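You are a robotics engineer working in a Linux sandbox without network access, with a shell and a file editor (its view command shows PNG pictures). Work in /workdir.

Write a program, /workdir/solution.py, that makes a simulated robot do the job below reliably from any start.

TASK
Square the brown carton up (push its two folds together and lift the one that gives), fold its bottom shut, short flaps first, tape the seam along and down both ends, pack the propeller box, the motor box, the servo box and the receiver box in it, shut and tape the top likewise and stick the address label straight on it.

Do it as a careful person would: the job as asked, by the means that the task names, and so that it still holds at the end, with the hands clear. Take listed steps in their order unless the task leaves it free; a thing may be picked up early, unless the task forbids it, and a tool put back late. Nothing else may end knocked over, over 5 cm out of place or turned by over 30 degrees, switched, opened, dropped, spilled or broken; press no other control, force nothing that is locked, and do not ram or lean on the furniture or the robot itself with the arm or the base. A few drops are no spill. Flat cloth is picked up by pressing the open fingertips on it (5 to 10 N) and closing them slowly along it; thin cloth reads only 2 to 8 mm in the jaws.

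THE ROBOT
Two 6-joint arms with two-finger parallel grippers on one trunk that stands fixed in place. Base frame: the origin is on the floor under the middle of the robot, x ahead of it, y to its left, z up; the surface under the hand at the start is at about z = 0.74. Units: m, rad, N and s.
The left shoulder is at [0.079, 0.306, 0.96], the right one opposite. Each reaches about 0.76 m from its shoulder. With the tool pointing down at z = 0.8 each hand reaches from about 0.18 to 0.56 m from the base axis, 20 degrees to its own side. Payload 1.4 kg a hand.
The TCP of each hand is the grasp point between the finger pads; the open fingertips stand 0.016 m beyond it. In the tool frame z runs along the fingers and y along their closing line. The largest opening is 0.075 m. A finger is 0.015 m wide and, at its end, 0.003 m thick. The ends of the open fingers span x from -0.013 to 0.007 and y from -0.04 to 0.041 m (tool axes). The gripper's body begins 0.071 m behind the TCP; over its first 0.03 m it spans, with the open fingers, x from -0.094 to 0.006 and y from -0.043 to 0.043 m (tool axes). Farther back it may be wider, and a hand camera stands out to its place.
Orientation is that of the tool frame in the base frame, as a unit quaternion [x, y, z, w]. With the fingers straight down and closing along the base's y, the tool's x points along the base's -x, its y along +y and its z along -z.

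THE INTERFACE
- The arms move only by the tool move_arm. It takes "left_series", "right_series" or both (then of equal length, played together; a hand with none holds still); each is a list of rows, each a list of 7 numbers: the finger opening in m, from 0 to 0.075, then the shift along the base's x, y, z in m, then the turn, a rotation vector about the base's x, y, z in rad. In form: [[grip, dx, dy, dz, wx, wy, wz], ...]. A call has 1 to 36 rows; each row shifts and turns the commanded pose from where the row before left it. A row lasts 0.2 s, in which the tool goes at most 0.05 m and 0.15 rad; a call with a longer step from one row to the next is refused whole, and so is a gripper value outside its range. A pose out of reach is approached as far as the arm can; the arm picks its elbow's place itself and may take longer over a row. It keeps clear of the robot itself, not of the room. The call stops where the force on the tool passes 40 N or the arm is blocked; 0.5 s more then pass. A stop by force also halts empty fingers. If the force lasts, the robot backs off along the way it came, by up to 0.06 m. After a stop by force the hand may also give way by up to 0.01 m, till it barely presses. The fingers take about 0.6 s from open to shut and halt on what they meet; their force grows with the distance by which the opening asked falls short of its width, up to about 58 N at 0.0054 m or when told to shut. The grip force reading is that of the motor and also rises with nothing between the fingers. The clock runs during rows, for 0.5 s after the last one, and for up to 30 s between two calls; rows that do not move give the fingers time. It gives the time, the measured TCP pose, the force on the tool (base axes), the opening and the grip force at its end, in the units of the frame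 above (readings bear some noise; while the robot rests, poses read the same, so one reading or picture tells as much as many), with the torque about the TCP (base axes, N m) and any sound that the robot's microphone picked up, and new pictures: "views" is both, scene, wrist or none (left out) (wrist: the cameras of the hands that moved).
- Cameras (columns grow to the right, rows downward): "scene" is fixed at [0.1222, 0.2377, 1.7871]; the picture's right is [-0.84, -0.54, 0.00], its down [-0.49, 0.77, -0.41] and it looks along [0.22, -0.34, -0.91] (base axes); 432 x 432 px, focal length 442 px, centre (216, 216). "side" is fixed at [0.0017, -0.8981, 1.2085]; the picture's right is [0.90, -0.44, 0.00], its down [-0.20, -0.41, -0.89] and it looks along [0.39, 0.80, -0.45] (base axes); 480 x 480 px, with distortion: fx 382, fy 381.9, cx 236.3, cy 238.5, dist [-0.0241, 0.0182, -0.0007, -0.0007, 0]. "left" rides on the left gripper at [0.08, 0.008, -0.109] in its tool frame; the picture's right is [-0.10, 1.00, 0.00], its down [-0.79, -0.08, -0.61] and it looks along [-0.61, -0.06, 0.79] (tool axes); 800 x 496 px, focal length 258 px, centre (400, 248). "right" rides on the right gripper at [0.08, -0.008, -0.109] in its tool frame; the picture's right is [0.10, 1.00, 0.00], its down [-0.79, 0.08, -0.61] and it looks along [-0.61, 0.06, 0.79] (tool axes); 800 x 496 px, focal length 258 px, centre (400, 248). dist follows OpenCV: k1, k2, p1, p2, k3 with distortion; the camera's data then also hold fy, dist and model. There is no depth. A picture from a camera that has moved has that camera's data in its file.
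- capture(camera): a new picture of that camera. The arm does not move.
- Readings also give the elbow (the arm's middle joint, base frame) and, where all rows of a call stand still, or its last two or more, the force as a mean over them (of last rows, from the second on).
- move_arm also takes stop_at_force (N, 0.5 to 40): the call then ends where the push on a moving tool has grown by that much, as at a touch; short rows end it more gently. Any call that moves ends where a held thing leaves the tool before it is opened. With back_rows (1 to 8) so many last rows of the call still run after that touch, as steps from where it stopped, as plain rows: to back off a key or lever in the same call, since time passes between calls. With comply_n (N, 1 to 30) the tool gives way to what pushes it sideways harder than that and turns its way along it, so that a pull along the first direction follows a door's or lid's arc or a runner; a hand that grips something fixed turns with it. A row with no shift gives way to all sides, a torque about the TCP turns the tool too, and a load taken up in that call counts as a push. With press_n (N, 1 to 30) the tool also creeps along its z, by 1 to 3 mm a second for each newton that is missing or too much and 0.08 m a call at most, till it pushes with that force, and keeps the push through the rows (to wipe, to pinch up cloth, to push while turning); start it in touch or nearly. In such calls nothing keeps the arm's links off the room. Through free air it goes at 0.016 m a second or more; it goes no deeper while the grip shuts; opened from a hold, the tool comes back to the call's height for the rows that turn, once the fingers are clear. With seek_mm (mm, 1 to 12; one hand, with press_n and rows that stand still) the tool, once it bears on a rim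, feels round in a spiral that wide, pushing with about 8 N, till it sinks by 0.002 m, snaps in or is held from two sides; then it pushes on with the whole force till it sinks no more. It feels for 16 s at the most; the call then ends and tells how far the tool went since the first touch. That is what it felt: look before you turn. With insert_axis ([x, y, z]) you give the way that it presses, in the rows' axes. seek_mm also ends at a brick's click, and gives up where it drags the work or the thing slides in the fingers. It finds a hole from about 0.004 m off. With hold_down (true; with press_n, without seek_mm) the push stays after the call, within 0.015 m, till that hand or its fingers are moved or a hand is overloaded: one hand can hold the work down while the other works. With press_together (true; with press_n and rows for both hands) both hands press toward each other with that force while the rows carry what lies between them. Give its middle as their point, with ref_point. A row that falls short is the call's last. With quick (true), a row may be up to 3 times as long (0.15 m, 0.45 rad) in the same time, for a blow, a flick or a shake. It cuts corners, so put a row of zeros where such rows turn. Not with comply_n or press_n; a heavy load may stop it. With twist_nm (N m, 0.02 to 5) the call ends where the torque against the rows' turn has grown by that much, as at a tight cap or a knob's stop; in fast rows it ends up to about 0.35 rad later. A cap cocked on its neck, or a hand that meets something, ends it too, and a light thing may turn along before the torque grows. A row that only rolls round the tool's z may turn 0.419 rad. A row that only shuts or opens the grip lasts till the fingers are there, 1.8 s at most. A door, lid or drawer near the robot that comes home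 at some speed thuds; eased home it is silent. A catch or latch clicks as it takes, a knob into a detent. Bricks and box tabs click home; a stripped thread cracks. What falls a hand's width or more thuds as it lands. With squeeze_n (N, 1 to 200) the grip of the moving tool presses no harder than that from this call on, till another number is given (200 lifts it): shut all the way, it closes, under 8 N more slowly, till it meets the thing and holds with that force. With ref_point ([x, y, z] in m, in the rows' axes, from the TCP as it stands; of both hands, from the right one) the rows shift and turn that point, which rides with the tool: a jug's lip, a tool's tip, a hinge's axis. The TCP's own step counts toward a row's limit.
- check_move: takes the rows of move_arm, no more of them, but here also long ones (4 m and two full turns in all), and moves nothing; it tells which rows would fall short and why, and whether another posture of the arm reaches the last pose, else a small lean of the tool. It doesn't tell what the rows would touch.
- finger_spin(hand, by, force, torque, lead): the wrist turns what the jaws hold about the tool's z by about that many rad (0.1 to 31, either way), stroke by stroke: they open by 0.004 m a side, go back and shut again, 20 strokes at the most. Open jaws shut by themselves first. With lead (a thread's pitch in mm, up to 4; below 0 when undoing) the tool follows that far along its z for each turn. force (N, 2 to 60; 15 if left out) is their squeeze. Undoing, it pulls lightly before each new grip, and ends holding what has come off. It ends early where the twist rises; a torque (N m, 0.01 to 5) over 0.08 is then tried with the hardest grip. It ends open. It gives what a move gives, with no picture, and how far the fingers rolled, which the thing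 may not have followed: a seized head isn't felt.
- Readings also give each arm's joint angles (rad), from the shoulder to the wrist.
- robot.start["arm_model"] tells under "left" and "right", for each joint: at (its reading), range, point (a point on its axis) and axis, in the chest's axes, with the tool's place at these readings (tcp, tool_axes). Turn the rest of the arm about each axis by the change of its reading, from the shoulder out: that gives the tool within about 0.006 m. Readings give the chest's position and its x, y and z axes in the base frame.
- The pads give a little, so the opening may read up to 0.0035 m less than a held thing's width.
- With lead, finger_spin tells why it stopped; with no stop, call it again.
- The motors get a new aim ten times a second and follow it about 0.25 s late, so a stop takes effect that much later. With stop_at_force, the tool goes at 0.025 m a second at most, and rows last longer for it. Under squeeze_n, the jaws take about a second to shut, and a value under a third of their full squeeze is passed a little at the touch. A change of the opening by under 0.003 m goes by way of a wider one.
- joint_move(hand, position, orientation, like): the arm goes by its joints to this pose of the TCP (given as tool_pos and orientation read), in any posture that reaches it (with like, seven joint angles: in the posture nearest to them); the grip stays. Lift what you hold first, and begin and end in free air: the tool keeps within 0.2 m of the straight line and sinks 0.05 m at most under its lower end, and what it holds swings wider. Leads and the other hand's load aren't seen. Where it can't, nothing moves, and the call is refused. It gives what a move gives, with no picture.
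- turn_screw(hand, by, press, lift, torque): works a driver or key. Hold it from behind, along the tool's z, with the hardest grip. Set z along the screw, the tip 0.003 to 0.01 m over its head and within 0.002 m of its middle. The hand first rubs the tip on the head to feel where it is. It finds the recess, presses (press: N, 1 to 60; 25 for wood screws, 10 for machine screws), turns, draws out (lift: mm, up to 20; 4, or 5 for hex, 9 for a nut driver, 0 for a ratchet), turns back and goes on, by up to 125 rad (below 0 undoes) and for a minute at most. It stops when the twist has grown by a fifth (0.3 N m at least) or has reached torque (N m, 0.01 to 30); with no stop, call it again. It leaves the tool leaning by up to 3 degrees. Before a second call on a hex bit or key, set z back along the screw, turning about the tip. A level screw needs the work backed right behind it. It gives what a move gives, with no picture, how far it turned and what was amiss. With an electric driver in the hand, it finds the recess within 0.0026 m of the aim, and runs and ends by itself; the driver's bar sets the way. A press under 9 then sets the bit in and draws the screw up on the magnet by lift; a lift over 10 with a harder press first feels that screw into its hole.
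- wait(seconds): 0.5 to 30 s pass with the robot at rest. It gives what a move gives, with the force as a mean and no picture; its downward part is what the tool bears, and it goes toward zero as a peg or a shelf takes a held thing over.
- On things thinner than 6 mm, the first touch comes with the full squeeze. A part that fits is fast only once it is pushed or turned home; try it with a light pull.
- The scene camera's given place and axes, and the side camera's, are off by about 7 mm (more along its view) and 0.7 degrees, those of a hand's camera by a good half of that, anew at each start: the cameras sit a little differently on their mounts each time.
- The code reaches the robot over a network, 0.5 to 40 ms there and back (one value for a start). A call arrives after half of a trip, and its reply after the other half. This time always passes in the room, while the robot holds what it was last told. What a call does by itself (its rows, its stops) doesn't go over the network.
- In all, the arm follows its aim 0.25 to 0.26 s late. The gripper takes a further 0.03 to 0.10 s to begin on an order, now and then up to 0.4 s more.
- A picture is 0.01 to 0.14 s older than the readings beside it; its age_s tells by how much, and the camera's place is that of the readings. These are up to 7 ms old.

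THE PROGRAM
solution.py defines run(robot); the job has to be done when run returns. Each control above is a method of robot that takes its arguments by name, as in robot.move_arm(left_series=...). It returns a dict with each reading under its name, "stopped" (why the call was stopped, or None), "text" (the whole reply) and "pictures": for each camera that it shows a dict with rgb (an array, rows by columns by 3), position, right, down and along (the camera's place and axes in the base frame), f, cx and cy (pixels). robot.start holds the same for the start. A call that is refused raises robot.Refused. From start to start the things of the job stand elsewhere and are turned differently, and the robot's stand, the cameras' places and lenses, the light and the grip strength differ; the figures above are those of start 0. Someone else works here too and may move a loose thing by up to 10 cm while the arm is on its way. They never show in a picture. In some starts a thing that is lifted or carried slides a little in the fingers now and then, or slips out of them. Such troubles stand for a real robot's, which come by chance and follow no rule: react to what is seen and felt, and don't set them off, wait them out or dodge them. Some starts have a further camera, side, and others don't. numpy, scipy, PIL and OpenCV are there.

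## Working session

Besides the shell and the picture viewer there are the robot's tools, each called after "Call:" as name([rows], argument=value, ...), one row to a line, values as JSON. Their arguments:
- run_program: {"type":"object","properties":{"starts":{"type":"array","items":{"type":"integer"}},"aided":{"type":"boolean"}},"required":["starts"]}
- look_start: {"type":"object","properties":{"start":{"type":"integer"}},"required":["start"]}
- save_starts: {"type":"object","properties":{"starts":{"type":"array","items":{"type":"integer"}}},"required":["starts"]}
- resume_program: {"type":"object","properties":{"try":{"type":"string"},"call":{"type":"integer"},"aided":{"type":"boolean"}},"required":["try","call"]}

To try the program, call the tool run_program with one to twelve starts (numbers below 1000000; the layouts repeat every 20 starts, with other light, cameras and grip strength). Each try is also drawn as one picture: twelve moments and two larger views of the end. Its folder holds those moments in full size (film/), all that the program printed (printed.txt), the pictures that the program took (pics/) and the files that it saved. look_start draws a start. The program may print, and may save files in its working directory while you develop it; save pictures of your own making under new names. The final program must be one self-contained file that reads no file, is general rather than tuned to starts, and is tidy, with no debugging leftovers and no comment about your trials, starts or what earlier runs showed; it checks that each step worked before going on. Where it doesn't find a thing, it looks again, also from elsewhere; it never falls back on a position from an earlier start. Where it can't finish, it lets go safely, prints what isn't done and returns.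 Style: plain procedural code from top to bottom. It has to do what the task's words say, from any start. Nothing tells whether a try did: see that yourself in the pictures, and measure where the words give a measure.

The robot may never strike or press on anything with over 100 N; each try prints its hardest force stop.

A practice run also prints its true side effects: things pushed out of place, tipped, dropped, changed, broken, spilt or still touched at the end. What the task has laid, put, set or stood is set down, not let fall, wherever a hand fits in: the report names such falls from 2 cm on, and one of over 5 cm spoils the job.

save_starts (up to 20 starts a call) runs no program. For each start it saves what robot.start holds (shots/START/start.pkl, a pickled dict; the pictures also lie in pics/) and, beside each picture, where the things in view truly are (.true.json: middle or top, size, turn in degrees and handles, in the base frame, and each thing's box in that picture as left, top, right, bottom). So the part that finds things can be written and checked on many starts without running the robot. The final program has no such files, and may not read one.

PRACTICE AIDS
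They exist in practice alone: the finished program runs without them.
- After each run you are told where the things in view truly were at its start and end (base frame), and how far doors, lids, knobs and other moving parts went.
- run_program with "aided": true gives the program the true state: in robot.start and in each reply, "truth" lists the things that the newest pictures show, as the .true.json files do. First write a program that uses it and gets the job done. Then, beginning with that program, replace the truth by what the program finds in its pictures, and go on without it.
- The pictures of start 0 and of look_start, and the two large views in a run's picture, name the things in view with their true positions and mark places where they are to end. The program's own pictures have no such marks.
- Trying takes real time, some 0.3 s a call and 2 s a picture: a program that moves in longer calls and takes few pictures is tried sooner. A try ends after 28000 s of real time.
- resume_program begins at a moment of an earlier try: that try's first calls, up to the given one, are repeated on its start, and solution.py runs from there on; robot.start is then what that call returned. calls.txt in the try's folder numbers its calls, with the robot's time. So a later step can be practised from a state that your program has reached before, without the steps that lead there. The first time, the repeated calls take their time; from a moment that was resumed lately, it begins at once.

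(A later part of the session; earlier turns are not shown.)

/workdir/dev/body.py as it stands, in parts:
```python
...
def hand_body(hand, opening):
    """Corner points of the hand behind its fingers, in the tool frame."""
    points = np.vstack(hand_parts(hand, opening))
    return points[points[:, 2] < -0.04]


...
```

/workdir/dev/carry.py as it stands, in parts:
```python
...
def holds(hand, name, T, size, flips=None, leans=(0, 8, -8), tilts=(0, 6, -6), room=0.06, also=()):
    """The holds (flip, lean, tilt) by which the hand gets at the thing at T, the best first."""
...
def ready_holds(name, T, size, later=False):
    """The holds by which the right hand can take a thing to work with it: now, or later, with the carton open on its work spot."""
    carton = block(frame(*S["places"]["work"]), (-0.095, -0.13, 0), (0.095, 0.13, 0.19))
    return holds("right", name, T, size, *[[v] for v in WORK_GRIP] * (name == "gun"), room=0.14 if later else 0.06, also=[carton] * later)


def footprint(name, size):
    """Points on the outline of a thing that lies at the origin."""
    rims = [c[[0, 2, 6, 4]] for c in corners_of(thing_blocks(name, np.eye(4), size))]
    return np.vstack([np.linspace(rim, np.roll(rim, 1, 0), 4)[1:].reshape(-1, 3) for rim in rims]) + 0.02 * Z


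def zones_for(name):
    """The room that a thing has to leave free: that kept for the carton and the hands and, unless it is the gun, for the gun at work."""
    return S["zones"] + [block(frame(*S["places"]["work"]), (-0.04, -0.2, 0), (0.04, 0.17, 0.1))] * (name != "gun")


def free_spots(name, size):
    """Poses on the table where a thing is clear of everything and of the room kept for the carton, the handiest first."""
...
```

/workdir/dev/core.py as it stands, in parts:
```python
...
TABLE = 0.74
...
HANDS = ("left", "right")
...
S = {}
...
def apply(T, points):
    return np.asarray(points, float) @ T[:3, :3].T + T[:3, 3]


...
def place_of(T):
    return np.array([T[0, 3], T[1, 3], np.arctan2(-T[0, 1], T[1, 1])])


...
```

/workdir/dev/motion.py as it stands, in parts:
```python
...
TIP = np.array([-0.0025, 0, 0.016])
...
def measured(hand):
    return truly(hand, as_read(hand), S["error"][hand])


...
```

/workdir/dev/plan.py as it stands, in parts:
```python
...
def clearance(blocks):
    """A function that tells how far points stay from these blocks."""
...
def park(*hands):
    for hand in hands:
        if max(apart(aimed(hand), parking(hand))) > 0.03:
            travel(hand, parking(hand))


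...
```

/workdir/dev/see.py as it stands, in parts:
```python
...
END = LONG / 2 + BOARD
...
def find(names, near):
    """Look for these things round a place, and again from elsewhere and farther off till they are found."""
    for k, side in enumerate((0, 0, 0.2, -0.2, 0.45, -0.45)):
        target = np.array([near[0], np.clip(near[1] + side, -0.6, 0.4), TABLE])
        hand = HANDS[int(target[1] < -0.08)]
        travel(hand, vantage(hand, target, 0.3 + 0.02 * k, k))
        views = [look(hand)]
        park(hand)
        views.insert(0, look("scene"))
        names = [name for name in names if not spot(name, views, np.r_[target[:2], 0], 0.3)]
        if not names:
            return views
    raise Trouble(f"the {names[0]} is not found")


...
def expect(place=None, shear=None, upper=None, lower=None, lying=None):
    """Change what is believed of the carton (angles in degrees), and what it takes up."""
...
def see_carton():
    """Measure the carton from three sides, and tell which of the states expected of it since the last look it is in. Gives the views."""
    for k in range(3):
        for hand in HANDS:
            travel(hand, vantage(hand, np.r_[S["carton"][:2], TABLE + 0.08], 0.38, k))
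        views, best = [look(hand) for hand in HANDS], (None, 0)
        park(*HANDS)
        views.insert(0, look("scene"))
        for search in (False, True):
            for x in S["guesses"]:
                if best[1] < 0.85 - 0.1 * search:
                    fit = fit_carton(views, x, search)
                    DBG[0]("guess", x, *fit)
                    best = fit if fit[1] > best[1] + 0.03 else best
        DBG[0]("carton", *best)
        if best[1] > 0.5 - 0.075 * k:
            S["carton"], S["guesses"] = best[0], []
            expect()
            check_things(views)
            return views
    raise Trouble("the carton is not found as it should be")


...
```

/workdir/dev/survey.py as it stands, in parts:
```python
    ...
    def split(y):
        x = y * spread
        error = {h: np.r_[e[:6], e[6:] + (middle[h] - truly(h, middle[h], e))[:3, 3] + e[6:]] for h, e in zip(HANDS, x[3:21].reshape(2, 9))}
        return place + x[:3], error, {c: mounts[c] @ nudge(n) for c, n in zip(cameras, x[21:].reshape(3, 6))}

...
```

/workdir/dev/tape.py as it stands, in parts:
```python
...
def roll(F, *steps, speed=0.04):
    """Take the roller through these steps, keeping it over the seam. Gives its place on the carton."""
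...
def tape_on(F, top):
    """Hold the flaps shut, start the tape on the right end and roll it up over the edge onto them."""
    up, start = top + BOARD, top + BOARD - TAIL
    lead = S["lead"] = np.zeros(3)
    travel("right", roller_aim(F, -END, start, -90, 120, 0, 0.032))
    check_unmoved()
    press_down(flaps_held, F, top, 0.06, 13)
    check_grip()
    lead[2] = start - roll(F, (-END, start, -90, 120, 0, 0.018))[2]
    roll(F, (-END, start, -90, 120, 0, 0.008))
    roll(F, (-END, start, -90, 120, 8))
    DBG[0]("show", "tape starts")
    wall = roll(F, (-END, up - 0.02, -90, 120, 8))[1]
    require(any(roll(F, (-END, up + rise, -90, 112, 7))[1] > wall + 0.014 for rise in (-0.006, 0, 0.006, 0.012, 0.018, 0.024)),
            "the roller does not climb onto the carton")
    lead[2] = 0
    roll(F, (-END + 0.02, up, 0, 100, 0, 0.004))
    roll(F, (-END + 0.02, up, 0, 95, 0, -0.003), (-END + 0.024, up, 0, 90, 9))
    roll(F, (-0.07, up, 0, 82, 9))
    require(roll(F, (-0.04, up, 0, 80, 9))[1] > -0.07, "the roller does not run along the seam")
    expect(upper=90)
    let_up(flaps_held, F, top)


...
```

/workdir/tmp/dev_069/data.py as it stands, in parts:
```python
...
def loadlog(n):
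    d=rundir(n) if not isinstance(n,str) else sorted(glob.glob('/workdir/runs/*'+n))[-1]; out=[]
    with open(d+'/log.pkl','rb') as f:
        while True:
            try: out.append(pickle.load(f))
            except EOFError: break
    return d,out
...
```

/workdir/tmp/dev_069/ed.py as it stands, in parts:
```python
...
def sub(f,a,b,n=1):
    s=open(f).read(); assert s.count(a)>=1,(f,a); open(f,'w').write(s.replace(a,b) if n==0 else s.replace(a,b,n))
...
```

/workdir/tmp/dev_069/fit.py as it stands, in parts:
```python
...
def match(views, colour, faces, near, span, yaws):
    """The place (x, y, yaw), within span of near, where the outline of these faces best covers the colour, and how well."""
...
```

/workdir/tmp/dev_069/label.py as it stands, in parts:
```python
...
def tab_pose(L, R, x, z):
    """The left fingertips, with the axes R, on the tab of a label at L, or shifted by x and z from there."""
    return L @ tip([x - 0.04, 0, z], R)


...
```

```bash
cd /workdir/dev; ./G 070_start48 690 722 | grep -E "guess|carton|taped" | cut -c1-170;  ./G 070_start57 640 682 | grep -E "guess|carton|taped" | cut -c1-170; echo; ./G 070_start50 286 297 | cut -c1-150; ./G 070_start50 315 321 | cut -c1-150; grep -E "> (grip|spot gun)" ../runs/070_start50/log.txt | cut -c1-130
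```

```text
#699 t=1184 travel<see_carton L e=-4,8,-5 a=2 F=-2,1,-1 g=0.0 
#700 t=1192 travel<see_carton R e=-4,2,-2 a=2 F=0,-1,-2 g=51.8 
#701 t=1193 travel<see_carton R e=1,2,2 a=2 F=-1,1,1 g=51.8 
    guess 0.388 -0.145 yaw 25.1 sh 3 up [90 90 90 90] lo [90 90 90 90]  -> 0.392 -0.156 yaw 24.1 sh 4 up [90 90 90 90] lo [90 90 90 90]  0.80
    guess 0.388 -0.145 yaw 25.1 sh 3 up [52 55 87 88] lo [90 90 90 90]  -> 0.393 -0.158 yaw 24.0 sh 3 up [54 45 87 88] lo [90 90 90 90]  0.83
  > carton 0.393 -0.158 yaw 24.0 sh 3 up [54 45 87 88] lo [90 90 90 90]  share 0.83 | TRUE mid 0.390 -0.155 0.052 yaw -66 tilt 90 BT=90 FT=90 LT=90 LW=88 RT=90
  > taped [0. 0. 1.] 1.0
  > taped [-0.407  0.913  0.   ] 1.0
  > taped [ 0.407 -0.913 -0.   ] None
#707 t=1204 travel<taped R e=-6,0,-1 a=2 F=-1,0,1 g=51.8 
  > taped [ 0.407 -0.913 -0.   ] 1.0
#655 t=1204 travel<see_carton L e=-2,5,-1 a=2 F=-3,1,-1 g=0.0 
#656 t=1211 travel<see_carton R e=4,6,-4 a=2 F=-0,0,1 g=51.9 
#657 t=1212 travel<see_carton R e=5,6,-3 a=1 F=0,-0,-1 g=51.9 
    guess 0.390 -0.160 yaw 26.9 sh 4 up [90 90 90 90] lo [90 90 90 90]  -> 0.397 -0.171 yaw 25.5 sh 4 up [90 90 90 90] lo [90 90 90 90]  0.82
    guess 0.390 -0.160 yaw 26.9 sh 4 up [57 55 88 87] lo [90 90 90 90]  -> 0.397 -0.172 yaw 25.4 sh 4 up [56 43 87 86] lo [90 90 90 90]  0.86
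  > carton 0.397 -0.172 yaw 25.4 sh 4 up [56 43 87 86] lo [90 90 90 90]  share 0.86 | TRUE mid 0.397 -0.167 0.052 yaw -64 tilt 90 BB=90 BT=90 FT=90 LT=90 LW=88 RT=90
  > taped [0. 0. 1.] 1.0
  > taped [-0.429  0.903  0.   ] 1.0
  > taped [ 0.429 -0.903 -0.   ] None
#663 t=1225 travel<taped R e=2,2,-3 a=2 F=-0,1,2 g=51.9 
  > taped [ 0.429 -0.903 -0.   ] 1.0

#286 t=526 release<put R e=-9,4,-2 a=2 F=-0,-0,-2 g=21.9 
#287 t=527 release<put R e=-7,3,-1 a=2 F=-1,1,-2 g=21.9 
#288 t=528 release<put R e=-3,0,2 a=1 F=0,1,0 g=21.9 
#289 t=528 settle<release R e=2,-1,3 a=1 F=1,1,0 g=21.9 
#290 t=529 settle<release R e=3,-2,4 a=2 F=2,0,0 g=21.9 
#291 t=530 settle<release R e=4,-4,4 a=2 F=2,-0,1 g=21.9 
#292 t=530 release<put R e=5,-2,10 a=3 F=-6,2,24 g=21.9 
#293 t=531 release<put R e=5,-1,8 a=3 F=-2,2,2 g=32.8  STOP row 1 (right hand): passed its limit at 40 N (the readings are from after the stop)
Trouble: stopped in row 1 (right hand): the force on the tool passed its limit at 40 N (the readings are from after the stop); the commanded pose is n
  > TROUBLE stopped in row 1 (right hand): the force on the tool passed its limit at 40 N (the readings are from after the stop); the commanded pose i
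  > show trouble yaw -55 tilt 90 FB=90 RB=90
#296 t=532 withdraw<back_off L e=-0,-1,-2 a=0 F=2,1,1 g=0.0 
#297 t=534 withdraw<back_off L e=0,-1,-2 a=0 F=1,1,1 g=15.1 
#315 t=581 release<put R e=-1,2,2 a=1 F=1,-0,1 g=52.2 
#316 t=582 release<put R e=-0,2,2 a=1 F=-1,-0,1 g=52.2 
#317 t=583 release<put R e=1,2,3 a=1 F=-1,1,1 g=52.2 
#318 t=584 release<put R e=0,3,6 a=1 F=-2,1,6 g=51.5  STOP row 1 (right hand): passed its limit at 40 N (the readings are from after the stop)
Trouble: stopped in row 1 (right hand): the force on the tool passed its limit at 40 N (the readings are from after the stop); the commanded pose is n
  > TROUBLE stopped in row 1 (right hand): the force on the tool passed its limit at 40 N (the readings are from after the stop); the commanded pose i
  > show trouble yaw -55 tilt 90 FB=90 RB=90
#321 t=585 withdraw<back_off L e=-0,-1,-1 a=0 F=1,-0,1 g=15.1 
  > spot gun [ 0.353 -0.469 -0.281] 1.08 0.92 [0.001 0.001 0.005] | err [ 2. -4.] -0 z 0.029 age 0
  > spot gun [ 0.353 -0.467 -0.272] 0.55 0.61 [0.002 0.002 0.005] | err [ 2. -2.] 0 z 0.029 age 0
  > spot gun [ 0.286 -0.553 -0.036] 0.43 0.86 [0.002 0.002 0.005] | err [ 1. -3.] -0 z 0.029 age 0
  > spot gun [ 0.29  -0.554 -0.038] 0.66 0.74 [0.002 0.002 0.005] | err [ 5. -4.] -0 z 0.029 age 0
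  > grip [-0.001  0.     0.005] 0.9649
  > spot gun [ 0.298 -0.555 -0.032] 0.61 0.85 [0.002 0.002 0.005] | err [ 6. -4.] 0 z 0.029 age 0
  > grip [-0.002  0.     0.006] 0.9649
```

```bash
cd /workdir/dev; ./G 070_start50 | grep -E "move" | cut -c1-130; ./G 070_start50 280 286 | cut -c1-150; python3 mont.py 070_start50 3 440 294:200,0,432,232 319:200,0,432,232 $(ls ../runs/070_start50/ | grep -E "p(295|320)_side" | cut -c2-4 | head -1)
```

```text
53  > move gun right (180, -10, 0) [ 0.28 -0.56 -0.  ] (180, -10, 0)
77  > move propeller box right (0, 0, 0) [ 0.52  -0.44   1.047] (180, 0, 0)
482  > move servo box left (180, 0, 0) [ 0.32  0.08 -0.  ] (180, 0, 0)
535  > move receiver box left (180, 0, 0) [ 0.32  0.08 -0.  ] (180, 0, 0)
#280 t=510 roll<tape_off R e=-2,1,-7 a=2 F=1,0,-5 g=21.9  !['snap']
  > roll (0.1235, 0.2495, 90, 70, 0, 0.06) [0.002 0.194 0.253] [-0.001  0.    -0.003]
#281 t=521 travel<hover R e=-9,-1,-6 a=3 F=-0,0,-3 g=21.9 
#282 t=523 travel<hover R e=-11,-3,-4 a=4 F=-0,1,-3 g=21.9 
#283 t=524 settle<hover R e=-14,-1,-7 a=4 F=0,-3,-5 g=21.9 
#284 t=524 settle<hover R e=-13,0,-7 a=3 F=-0,-0,-6 g=21.9 
#285 t=525 settle<hover R e=-12,-0,-6 a=4 F=0,0,-5 g=21.9 
#286 t=526 release<put R e=-9,4,-2 a=2 F=-0,-0,-2 g=21.9 
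(1320, 440)
```

View /workdir/tmp/m.png

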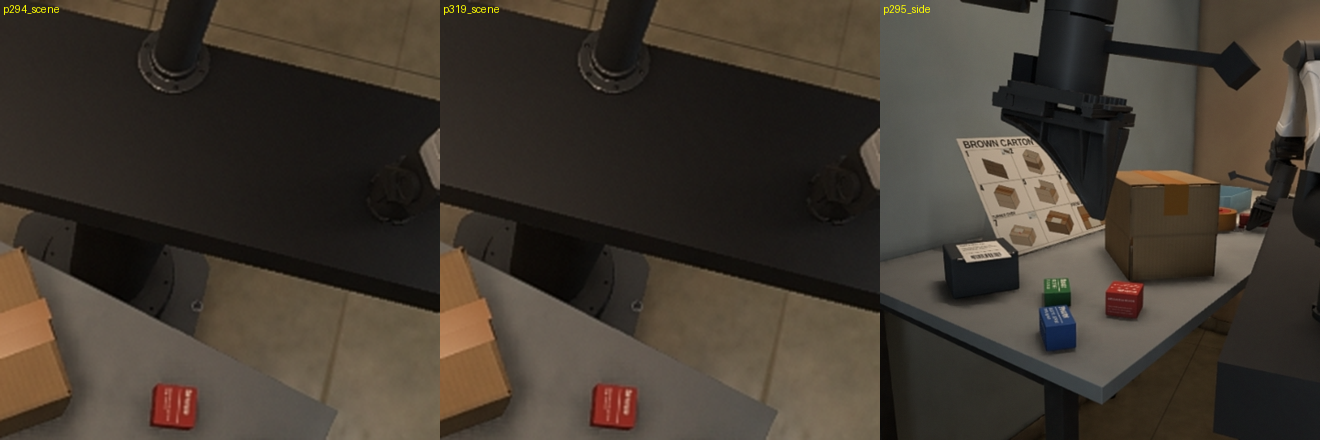

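```bash
cd /workdir/dev; python3 mont.py 070_start50 2 520 294 295:380,150,480,250; python3 - <<'E'
from data import *
from main import *
np.set_printoptions(precision=3,suppress=True,linewidth=200)
d,L=loadlog('070_start50')
for k,n,kw,e,st in L:
    if k in(291,292,293,317,318):
        S.update(st); S['reading']=e; T=measured('right'); print(k,T[:3,3]-TABLE*Z,T[:3,2],'tip z',apply(T,TIP)[2]-TABLE,'body',apply(T,hand_body('right',0.03))[:,2].min()-TABLE, e['right_force'],e['right_moment'])
    if k==294: print([ (t['name'],t['centre']) for t in e['truth'] if 'carton' not in t['name']])
print(S['held'],S['things']['gun'])
E
```

```text
(1040, 520)
291 [ 0.24  -0.572  0.029] [ 0.208 -0.018 -0.978] tip z 0.012958413906774435 body 0.06256002426646301 [1.5, -0.5, 0.6] [-0.16, -0.3, 0.02]
292 [ 0.241 -0.57   0.024] [ 0.223 -0.009 -0.975] tip z 0.007827960303266268 body 0.056647962410592334 [-6.4, 2.2, 23.8] [-0.48, 0.13, -0.09]
293 [ 0.241 -0.569  0.022] [ 0.221 -0.007 -0.975] tip z 0.006325962283087683 body 0.05529406872553966 [-1.5, 2.4, 2.5] [-0.03, 0.03, -0.05]
[('propeller box', [0.519, -0.438, 0.757]), ('motor box', [0.362, 0.115, 0.76]), ('servo box', [0.414, 0.247, 0.758]), ('receiver box', [0.487, 0.118, 0.753]), ('address label', [0.629, 0.135, 0.815]), ('red tape gun', [0.292, -0.551, 0.769]), ('folded t-shirt', [0.063, -0.827, 0.769]), ('folded t-shirt', [0.072, -0.832, 0.749]), ('washing basket', [0.444, -0.852, 0.775])]
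317 [ 0.239 -0.57   0.03 ] [ 0.18   0.005 -0.984] tip z 0.013834932623594032 body 0.06515538466100934 [-0.9, 0.6, 1.4] [0.05, -0.03, 0.05]
318 [ 0.238 -0.569  0.023] [ 0.184  0.009 -0.983] tip z 0.006594426414580079 body 0.05762970287524294 [-2.4, 0.9, 5.5] [-0.22, 0.08, -0.08]
{'right': ('gun', (0, -10, 0), array([[ 0.985,  0.   ,  0.174, -0.051],
       [ 0.   , -1.   ,  0.   , -0.018],
       [ 0.174,  0.   , -0.985,  0.021],
       [ 0.   ,  0.   ,  0.   ,  1.   ]]))} (array([[ 0.999,  0.038,  0.   ,  0.29 ],
       [-0.038,  0.999,  0.   , -0.554],
       [ 0.   ,  0.   ,  1.   ,  0.74 ],
       [ 0.   ,  0.   ,  0.   ,  1.   ]]), None)
```

View /workdir/tmp/m.png

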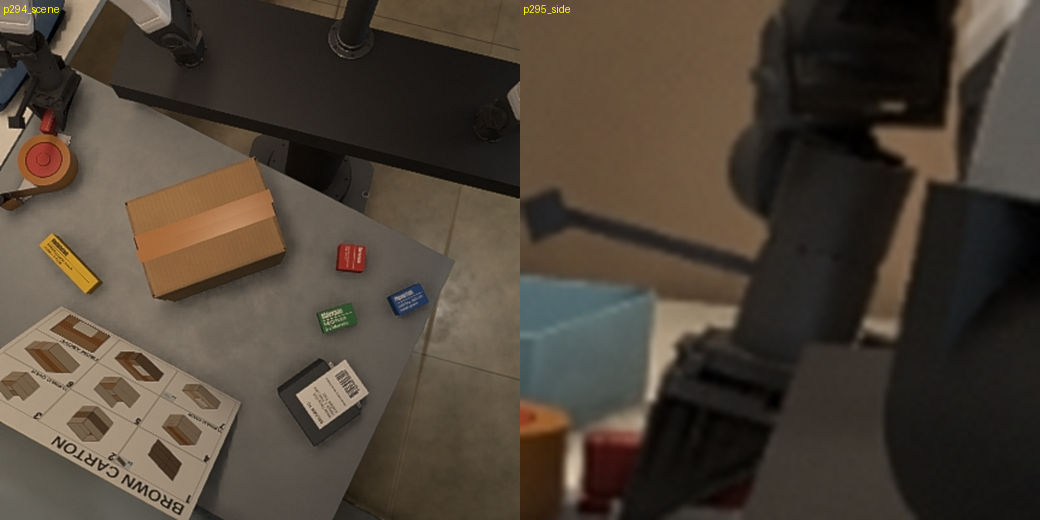

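```bash
cd /workdir/dev; ./G 070_start59 238 302 | grep -E "> (roll|grip|taped|carton|show)|snap" | cut -c1-130;  ./G 070_start59 778 790 | cut -c1-150; ls ../runs/070_start59/p{29,30,78,79}*
```

```text
  > grip [ 0.002 -0.001  0.   ] 0.9623
  > roll (-0.1235, 0.1375, -90, 120, 0, 0.018) [-0.    -0.155  0.137] [0. 0. 0.]
  > roll (-0.1235, 0.1375, -90, 120, 0, 0.008) [-0.001 -0.144  0.138] [0.001 0.    0.001]
  > roll (-0.1235, 0.1375, -90, 120, 8) [-0.    -0.128  0.14 ] [0.001 0.    0.001]
  > show tape starts mid 0.386 -0.153 0.136 yaw -57 tilt 90 BB=90 FB=90 LB=92 LW=88 RB=92
  > roll (-0.1235, 0.1695, -90, 120, 8) [ 0.    -0.127  0.171] [0.001 0.    0.001]
  > roll (-0.1235, 0.1835, -90, 112, 7) [ 0.002 -0.126  0.19 ] [-0.001  0.     0.001]
  > roll (-0.1235, 0.1895, -90, 112, 7) [ 0.002 -0.121  0.2  ] [-0.002  0.     0.001]
  > roll (-0.1235, 0.1955, -90, 112, 7) [-0.018 -0.071  0.22 ] [0.009 0.    0.001]
  > roll (-0.1035, 0.1895, 0, 100, 0, 0.004) [ 0.01  -0.1    0.209] [0.003 0.    0.   ]
  > roll (-0.0995, 0.1895, 0, 90, 9) [ 0.004 -0.098  0.2  ] [0. 0. 0.]
  > roll (-0.07, 0.1895, 0, 82, 9) [ 0.002 -0.071  0.2  ] [-0.001  0.     0.   ]
  > roll (-0.04, 0.1895, 0, 80, 9) [ 0.001 -0.043  0.199] [-0.002  0.     0.   ]
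  > roll (0.02, 0.1895, 0, 60, 9) [-0.006  0.013  0.198] [0.002 0.    0.   ]
  > roll (0.08, 0.1895, 0, 36, 8) [-0.005  0.072  0.196] [0.005 0.    0.   ]
  > roll (0.095, 0.1895, 0, 36, 8) [0.002 0.1   0.197] [0.004 0.008 0.   ]
  > roll (0.11549999999999999, 0.1895, 0, 36, 7) [0.004 0.123 0.197] [0.001 0.008 0.   ]
  > roll (0.1235, 0.1895, 0, 36, 7) [0.006 0.153 0.18 ] [-0.002  0.008  0.   ]
  > roll (0.1235, np.float64(0.16095207248134433), 90, 36, 0, 0.004) [0.001 0.141 0.163] [-0.003  0.     0.   ]
  > roll (0.1235, np.float64(0.15695207248134432), 90, 36, 8) [0.001 0.134 0.159] [-0.003  0.    -0.002]
  > roll (0.1235, np.float64(0.1449520724813443), 90, 36, 8) [0.001 0.133 0.151] [-0.004  0.    -0.002]
#268 t=491 roll<tape_off R e=-7,30,-2 a=15 F=-4,7,-2 g=21.6  !['snap, rip']
  > roll (0.1235, np.float64(0.13295207248134433), 90, 36, 8) [-0.002  0.127  0.139] [-0.003  0.    -0.002]
  > show tape down mid 0.392 -0.155 0.136 yaw -53 tilt 90 BB=90 FB=90 LB=92 LW=88 RB=92
  > roll (0.1235, np.float64(0.13295207248134433), 90, 36, 0, 0.004) [-0.001  0.134  0.136] [-0.002  0.    -0.002]
  > roll (0.1235, np.float64(0.13295207248134433), 90, 66, 1) [0.004 0.125 0.139] [-0.004  0.    -0.002]
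#275 t=504 roll<tape_off R e=-0,2,-11 a=1 F=0,1,-6 g=21.6  !['snap']
  > roll (0.1235, 0.2495, 90, 70, 0, 0.06) [0.002 0.194 0.25 ] [-0.006  0.    -0.002]
  > carton 0.401 -0.169 yaw 35.3 sh -1 up [90 90 90 90] lo [1 2 1 1]  share 0.72 | TRUE mid 0.399 -0.166 0.136 yaw -54 tilt 90 BB=
  > taped [0. 0. 1.] 1.0
  > taped [-0.578  0.816  0.   ] 0.0
  > taped [-0.578  0.816  0.   ] 0.0
  > show trouble mid 0.399 -0.166 0.136 yaw -54 tilt 90 BB=90 FB=90 LB=92 LW=88 RB=92
  > spot label [ 0.58   0.091 -0.226] 1.04 0.96 [0.001 0.001 0.01 ] | err [-1. -2.] 0 z 0.075 age 0
  > pitch (0, 90)
#779 t=1420 travel<hover L e=-0,1,2 a=2 F=-0,-0,-3 g=50.2 
  > show at tab mid 0.397 -0.172 0.052 yaw -64 tilt 90 BT=90 FB=90 FT=90 LT=90 LW=88 RT=90
  > spot label [ 0.582  0.09  -0.225] 1.02 0.78 [0.001 0.001 0.011] | err [ 1. -3.] 0 z 0.075 age 0
#784 t=1422 peel<stick_label L e=-1,-1,2 a=1 F=-2,0,2 g=50.2 
#785 t=1423 settle<peel L e=-1,-1,1 a=1 F=-2,1,2 g=50.2 
#786 t=1424 peel<stick_label L e=2,-2,11 a=3 F=4,-2,-1 g=0.4  STOP row 1 (left hand): passed its limit at 40 N (the readings are from after the stop)
Trouble: stopped in row 1 (left hand): the force on the tool passed its limit at 40 N (the readings are from after the stop); the commanded pose is no
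  > TROUBLE stopped in row 1 (left hand): the force on the tool passed its limit at 40 N (the readings are from after the stop); the commanded pose is
  > show trouble mid 0.397 -0.172 0.052 yaw -64 tilt 90 BT=90 FB=90 FT=90 LT=90 LW=88 RT=90
#789 t=1425 withdraw<back_off L e=0,0,0 a=0 F=3,-1,-0 g=0.4 
#790 t=1426 withdraw<back_off L e=-1,1,-1 a=0 F=0,0,0 g=15.2 
../runs/070_start59/p293_left.png
../runs/070_start59/p294_right.png
../runs/070_start59/p297_scene.png
../runs/070_start59/p299_left.png
../runs/070_start59/p301_scene.png
../runs/070_start59/p302_side.png
../runs/070_start59/p780_scene.png
../runs/070_start59/p781_side.png
../runs/070_start59/p782_scene.png
../runs/070_start59/p783_left.png
../runs/070_start59/p787_scene.png
../runs/070_start59/p788_side.pngls: cannot access '../runs/070_start59/p79*': No such file or directory
```

```bash
cd /workdir/dev; cat > t_climb.py <<'E'
import re,glob,sys
for d in sorted(glob.glob('/workdir/runs/%s*'%sys.argv[1])):
    out=None
    for l in open(d+'/log.txt'):
        if l.startswith('  > grip'): out=[]; g=l[9:34]
        if out is None: continue
        if 'snap' in l: out.append('SNAP')
        m=re.match(r'  > roll \((.*)\) \[([^\]]*)\]',l)
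        if m:
            s=[float(v) for v in m.group(1).replace('np.float64(','').replace(')','').split(',')]; p=[float(v) for v in m.group(2).split()]
            if s[3]==120 and not out: up=s[1]+0.052
            if (s[3] in(112,100,90) or s[3]==120 and s[4] and len(out)) if sys.argv[2]=='on' else (s[0]>0.09 and s[4]>5): out.append('%d,%d'%((p[1]-0.1235*(1 if p[1]>0 else -1))*1e3,(p[2]-up)*1e3))
            elif not out: out.append('b' if up>0.15 else 't')
        if l.startswith(('  > carton','  > TROUBLE')): print(d[-2:],*out,l[4:11] if 'TROU' in l else ''); out=None
E
python3 t_climb.py 070 on; python3 t_climb.py 070 off;  python3 mont.py 070_start59 3 440 270:100,100,380,380 299:200,50,600,450 302:100,100,380,380
```

```text
40 b -5,-52 -5,-22 -5,-4 -5,0 0,10 44,29 24,21 25,12 SNAP 
40 t -7,-49 -7,-19 -6,0 -1,7 42,24 22,20 24,9 SNAP 
42 b -1,-47 -1,-17 5,7 45,21 40,35 46,34 SNAP TROUBLE
42 b -6,-51 -7,-21 -6,-1 6,12 21,20 27,9 SNAP 
42 t -1,-47 0,-17 48,16 21,22 29,6 TROUBLE
42 t -5,-51 -4,-21 4,8 40,17 19,23 26,6 TROUBLE
42 t -8,-51 -8,-21 0,6 45,17 18,23 27,6 TROUBLE
44 b -3,-49 -3,-19 -1,1 3,8 51,27 23,20 25,9 SNAP TROUBLE
47 b -4,-50 -4,-20 -4,-1 -2,4 41,26 24,19 26,11 SNAP 
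47 t -4,-49 -4,-17 0,5 9,13 23,17 27,9 SNAP 
48 b -8,-50 -8,-19 -2,6 42,22 22,17 27,10 SNAP 
48 t -9,-50 -8,-20 25,11 19,24 29,8 SNAP 
50 b -3,-49 -3,-19 -3,-2 -3,2 24,21 21,18 24,12 SNAP TROUBLE
50 t SNAP -3,-49 SNAP -3,-18 -1,3 6,13 50,25 23,20 26,9 SNAP 
53 b -7,-52 -7,-21 -6,-2 -6,2 2,14 49,33 25,20 26,13 SNAP 
53 t SNAP -6,-51 SNAP -6,-20 0,5 23,15 19,23 24,9 SNAP 
57 b -4,-46 -3,-18 -3,0 -2,4 32,24 23,20 24,11 SNAP 
57 t -3,-47 -2,-16 0,4 5,12 51,27 23,15 22,8 SNAP 
58 b -3,-51 -2,-20 2,4 50,22 23,22 26,8 SNAP 
58 t -2,-50 -1,-20 25,10 19,22 27,5 TROUBLE
58 t -6,-53 -5,-21 0,1 22,12 18,22 28,6 TROUBLE
59 b -4,-49 -3,-18 -2,0 2,10 52,30 23,19 25,10 SNAP SNAP 
59 b -10,-52 -9,-20 -8,-3 -9,2 39,27 24,19 28,10 SNAP 
59 t -4,-50 -3,-19 -1,0 3,7 50,25 24,19 28,8 SNAP 
40 b -24,7 0,7 25,-5 11,-29 5,-36 5,-49 SNAP 
40 t -23,4 -1,5 21,-6 31,-8 10,-34 9,-41 9,-52 SNAP 
42 b SNAP -26,12 -4,13 4,13 14,14 23,14 31,14 TROUBLE
42 b -27,3 -3,4 18,-8 31,-10 8,-34 6,-38 6,-50 SNAP 
42 t -22,1 1,2 18,-5 30,-8 39,-9 47,-9 TROUBLE
42 t -21,1 2,2 22,-8 32,-9 39,-8 48,-9 TROUBLE
42 t -21,2 0,1 18,-7 29,-8 36,-9 46,-7 TROUBLE
44 b -25,7 0,7 26,-7 11,-29 4,-34 4,-48 SNAP TROUBLE
47 b -27,8 -6,9 1,9 32,-7 9,-26 8,-35 9,-46 SNAP 
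47 t -21,6 0,7 27,-9 8,-30 7,-38 6,-49 SNAP 
48 b -23,7 -3,7 22,-5 10,-27 10,-36 2,-43 SNAP 
48 t -24,5 -2,5 18,-6 31,-9 8,-31 7,-38 8,-48 SNAP 
50 b -28,7 0,7 20,-5 9,-28 8,-37 3,-48 SNAP TROUBLE
50 t SNAP SNAP -23,5 -3,5 18,-6 9,-30 8,-38 8,-49 SNAP 
53 b -26,11 -3,11 19,-1 9,-26 3,-31 3,-42 SNAP 
53 t SNAP SNAP -22,8 -2,8 17,0 33,-7 11,-29 11,-38 11,-49 SNAP 
57 b -25,7 0,7 26,-8 7,-26 2,-32 2,-45 SNAP 
57 t -20,4 0,4 25,-11 8,-31 7,-40 8,-50 SNAP 
58 b -26,4 -3,5 5,4 26,-8 14,-33 3,-37 3,-49 SNAP 
58 t -23,1 0,2 6,2 24,-7 37,-9 47,-9 TROUBLE
58 t -22,2 2,2 20,-6 30,-7 38,-7 48,-7 TROUBLE
59 b -23,7 0,7 29,-9 10,-30 9,-38 SNAP 3,-50 SNAP 
59 b -26,6 13,-7 2,-28 1,-34 2,-47 SNAP 
59 t -22,5 0,6 8,6 34,-8 14,-32 13,-40 13,-52 SNAP 
(1320, 440)
```

View /workdir/tmp/m.png

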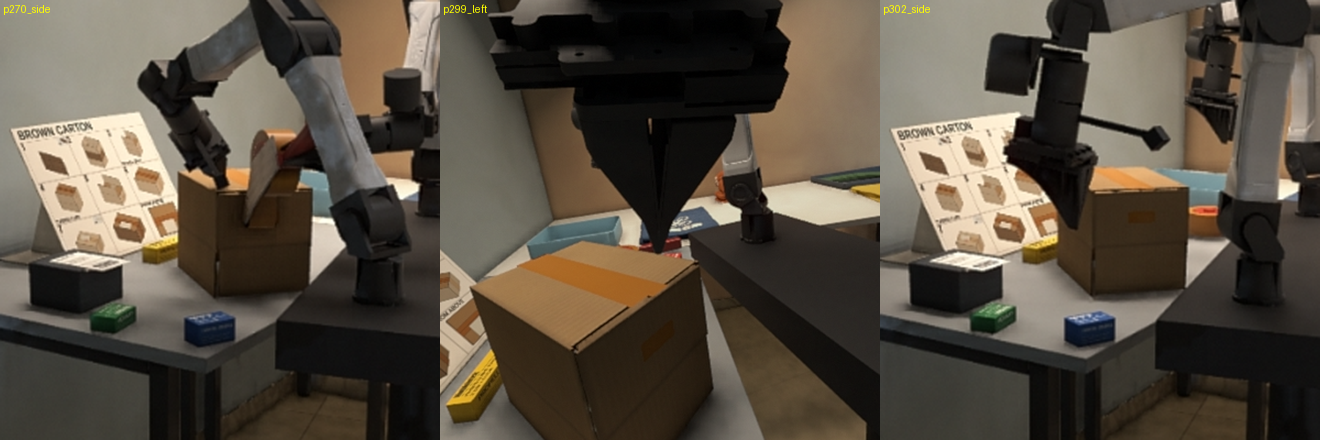

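```bash
cd /workdir/dev; python3 - <<'E'
from ed import *
sub('tape.py','roll(F, (-END, up + rise, -90, 112, 7))[1] > wall + 0.014','roll(F, (-END, up + rise, -90, 112, 6))[1] > wall + 0.012')
sub('tape.py','''            park(hand)
    return True
''','''            park(hand)
    S["guesses"] = []
    expect(upper=90)
    return True
''')
sub('see.py','fit[1] > best[1] + 0.03','fit[1] > best[1] + 0.06')
sub('label.py','[x - 0.04, 0, z]','[x - 0.042, 0, z]')
E
cat > t_st.py <<'E'
from data import *
from main import *
np.set_printoptions(precision=3,suppress=True,linewidth=200)
def load(run,k0):
    d,L=loadlog(run)
    for k,n,kw,e,st in L:
        if 'left_tool_pos' in e: last=e
        if k==k0: break
    S.update(st); S['reading']=last; return L
E
python3 - <<'E'
from t_st import *
load('070_start55',73)
name='propeller box'; T,size=S['things'][name]
print(place_of(T),S['edges'],S['places'])
tilts=(0, 8, -8, 16, -16, 24, -24)
print([(hand, hold) for hand in HANDS for hold in holds(hand, name, T, size, None, (0, 10, -10, 15, -15, 20, -20), tilts)[:4]])
sp=free_spots(name,size); print(len(sp),[place_of(s) for s in sp[:8]])
print(clearance(zones_for(name))(apply(T, footprint(name, size))).min(), ready_holds(name,T,size,True),ready_holds(name,T,size,False))
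E
./G 070_start55 | head -20 | cut -c1-150; ./G 070_start47 280 312 | cut -c1-140 | grep -v -E "guess|withdraw|park|see_carton"; ./G 070_start53 608 640 | cut -c1-140 | grep -v -E "guess|withdraw|park|see_carton"; ./G 070_start50 | grep -B1 -A1 snap | cut -c1-130 | tail -12
```

```text
[ 0.574 -0.143  1.296] [[-0.978  0.208  0.2  ]
 [ 0.208  0.978 -0.484]
 [-0.208 -0.978 -0.466]] {'opened': array([ 0.363, -0.048, -0.047]), 'lying': array([ 0.359, -0.133, -0.047]), 'work': array([ 0.39 , -0.125,  0.559]), 'stood': array([ 0.39 , -0.125,  0.052]), 'tipped': array([ 0.39, -0.15,  0.14])}
[]
168 [array([ 0.52 , -0.42 ,  2.094]), array([ 0.52 , -0.42 ,  1.571]), array([ 0.52 , -0.44 ,  1.571]), array([ 0.52 , -0.44 ,  2.094]), array([ 0.5  , -0.42 ,  2.094]), array([ 0.5  , -0.44 ,  1.571]), array([ 0.5  , -0.42 ,  1.571]), array([ 0.52 , -0.46 ,  1.571])]
0.0029095788207406104 [] []
1== MARK 0 find the things: call 1 t=1 wall 2 cpu 1
39  > survey [ 0.363 -0.048 -0.047] [0.133 0.878 1.497 0.93  1.703 1.132 0.937 1.58  1.185 0.808 0.803 0.561 0.64  0.357 0.3   1.094 1.11 ] 0.0
39  > leaflet [0.399 0.016 0.105] [0.412 0.026 0.013] -1.9954 0.1557
43  > spot gun [ 0.323 -0.345 -0.124] 1.09 0.93 [0.001 0.001 0.005] | err [ 4. -0.] -0 z 0.029 age 0
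47  > spot propeller box [ 0.574 -0.143  1.296] 1.13 0.94 [0.001 0.001 0.009] | err [ 3. -0.] 0 z 0.017 age 0
51  > spot motor box [0.556 0.316 0.17 ] 0.96 0.95 [0.001 0.001 0.033] | err [2. 3.] 4 z 0.020 age 0
51  > spot servo box [ 0.448  0.281 -1.733] 1.00 0.90 [0.001 0.001 0.018] | err [1. 3.] -0 z 0.018 age 0
51  > spot receiver box [ 0.318  0.247 -0.413] 0.98 0.95 [0.001 0.001 0.013] | err [-1.  3.] 0 z 0.013 age 0
51  > spot label [ 0.648  0.233 -0.1  ] 0.80 0.83 [0.002 0.001 0.021] | err [1. 3.] -1 z 0.075 age 0
52== MARK 1 square the carton up: call 52 t=95 wall 179 cpu 31
52  > move gun right (180, -15, 0) [ 0.28  -0.46   0.175] (180, -15, 0)
57  > spot gun [ 0.319 -0.343 -0.111] 0.48 0.61 [0.003 0.002 0.005] | err [0. 2.] 1 z 0.029 age 0
62  > shut gun 0.0231
72  > spot gun [ 0.283 -0.448  0.186] 0.36 0.89 [0.002 0.002 0.006] | err [-0.  3.] -0 z 0.029 age 0
73Trouble: there is no place to put the propeller box
73  > TROUBLE there is no place to put the propeller box @ plan_move<move<make_room<square_up<attempt
75  > show trouble yaw -93 tilt 0 LW=2
92  > carton 0.364 -0.049 yaw -2.7 sh 87 up [-1 -2  0  1] lo [-1 -1  0  0] L share 0.88 | TRUE LW=2
92Trouble: there is no place to put the propeller box
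92  > TROUBLE there is no place to put the propeller box @ plan_move<move<make_room<square_up<attempt
  > spot gun [ 0.284 -0.563 -0.011] 0.73 0.80 [0.002 0.002 0.005] | err [-1. -2.] -1 z 0.029 age 0
#281 t=487 take<fetch R e=-0,4,1 a=1 F=-1,-1,1 g=75.1 
#282 t=487 settle<take R e=1,3,0 a=1 F=-1,2,2 g=75.1 
#283 t=488 take<fetch R e=-1,2,0 a=1 F=-0,0,1 g=75.1 
#284 t=490 take<fetch R e=0,1,-0 a=1 F=-2,3,5 g=21.7 
  > shut gun 0.0217
#285 t=491 take<fetch R e=-1,-2,-4 a=1 F=1,-0,-2 g=18.8 
#286 t=492 travel<tape_on R e=-328,-172,-233 a=176 F=-1,-0,0 g=0.3  STOP row 2 (right hand): the held thing left the tool
Trouble: stopped in row 2 (right hand): the held thing left the tool; the commanded pose is now the measured one
  > TROUBLE stopped in row 2 (right hand): the held thing left the tool; the commanded pose is now the measured one @ play<travel<tape_on<ta
  > show trouble yaw -55 tilt 90 FB=53 RB=90
#297 t=507 rest<back_off L e=-0,-1,-1 a=0 F=-2,0,-0 g=15.0 
#298 t=508 rest<back_off R e=1,0,-0 a=1 F=-1,0,-2 g=15.0 
  > carton 0.381 -0.161 yaw 35.6 sh -2 up [54 54 85 85] lo [1 2 0 0]  share 0.88 | TRUE mid 0.379 -0.158 0.136 yaw -55 tilt 90 BB=53 FB=53 L
#306 t=523 travel<find R e=-2,2,2 a=1 F=-1,2,1 g=15.0 
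  > spot gun [ 0.278 -0.578 -0.003] 1.11 0.97 [0.001 0.001 0.005] | err [ 3. -3.] 1 z 0.029 age 0
  > room gun 0.1926
  > room propeller box 0.0581
  > room motor box 0.0844
  > room servo box 0.2039
  > room receiver box 0.1864
#310 t=532 travel<hover R e=-2,1,-0 a=1 F=-0,0,2 g=74.7 
#311 t=533 settle<hover R e=-2,-0,-1 a=1 F=-1,3,2 g=74.7 
  > spot gun [ 0.274 -0.578 -0.011] 0.78 0.74 [0.002 0.002 0.005] | err [-1. -3.] 0 z 0.029 age 0
  > spot gun [ 0.29  -0.563  0.001] 0.71 0.91 [0.002 0.002 0.005] | err [ 1. -3.] 0 z 0.029 age 0
#609 t=1085 take<fetch R e=-2,-0,-1 a=1 F=0,-0,2 g=74.7 
#610 t=1086 take<fetch R e=-3,0,-1 a=1 F=-0,0,1 g=74.7 
#611 t=1088 take<fetch R e=-2,-1,-2 a=1 F=-1,1,2 g=21.9 
  > shut gun 0.0219
#612 t=1089 take<fetch R e=-5,-3,-6 a=2 F=-0,0,-6 g=21.9 
#613 t=1092 travel<tape_on R e=-216,-172,-113 a=149 F=-0,-2,0 g=0.0  STOP row 8 (right hand): the held thing left the tool
Trouble: stopped in row 8 (right hand): the held thing left the tool; the commanded pose is now the measured one
  > TROUBLE stopped in row 8 (right hand): the held thing left the tool; the commanded pose is now the measured one @ play<travel<tape_on<ta
  > show trouble mid 0.390 -0.161 0.052 yaw -63 tilt 90 BT=52 RB=90 RT=89
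#624 t=1105 rest<back_off L e=-1,0,1 a=1 F=0,0,1 g=14.9 
#625 t=1106 rest<back_off R e=2,-1,0 a=1 F=-2,2,-2 g=15.0 
  > carton 0.390 -0.160 yaw 26.8 sh 3 up [54 56 87 82] lo [90 90 90 90]  share 0.93 | TRUE mid 0.390 -0.161 0.052 yaw -63 tilt 90 BT=52 FB=9
#633 t=1122 travel<find R e=-3,2,-0 a=1 F=-2,2,-1 g=15.0 
  > spot gun [ 0.301 -0.575  0.133] 1.04 0.78 [0.001 0.001 0.005] | err [ 3. -0.] 1 z 0.029 age 0
  > room gun 0.1843
#637 t=1130 travel<hover R e=-3,1,1 a=2 F=0,-0,1 g=74.9 
#638 t=1130 settle<hover R e=-3,1,-0 a=1 F=-1,2,0 g=74.9 
  > spot gun [ 0.298 -0.577  0.127] 0.65 0.90 [0.002 0.002 0.005] | err [ 0. -2.] 0 z 0.029 age 0
#640 t=1131 take<fetch R e=-2,2,1 a=1 F=0,-0,1 g=74.9 
#280 t=510 roll<tape_off R e=-2,1,-7 a=2 F=1,0,-5 g=21.9  !['snap']
#293 t=531 release<put R e=5,-1,8 a=3 F=-2,2,2 g=32.8  STOP row 1 (right hand): passed its limit at 40 N (the readings are from af
--
673  > grip [-0.002  0.     0.006] 0.9649
#676 t=1199 roll<tape_on R e=20,-26,-2 a=15 F=6,-10,-6 g=21.8  !['rip, snap, rip']
678  > show tape starts mid 0.390 -0.152 0.052 yaw -62 tilt 90 BB=90 BT=90 FB=90 FT=90 LT=90 LW=88 RB=90 RT=90
#679 t=1200 roll<tape_on R e=20,-24,-3 a=16 F=4,-7,-8 g=21.8  !['snap, rip']
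#680 t=1202 roll<tape_on R e=18,-21,5 a=12 F=4,-6,-2 g=21.8  !['rip']
--
702  > show tape down mid 0.390 -0.152 0.052 yaw -62 tilt 90 BB=90 BT=90 FB=90 FT=90 LT=90 LW=88 RT=90
#707 t=1253 roll<tape_off R e=0,2,-10 a=1 F=-0,1,-5 g=21.8  !['snap']
727  > carton 0.395 -0.167 yaw 26.6 sh 3 up [90 90 90 90] lo [90 90 90 90]  share 0.84 | TRUE mid 0.396 -0.164 0.052 yaw -63 tilt 
```

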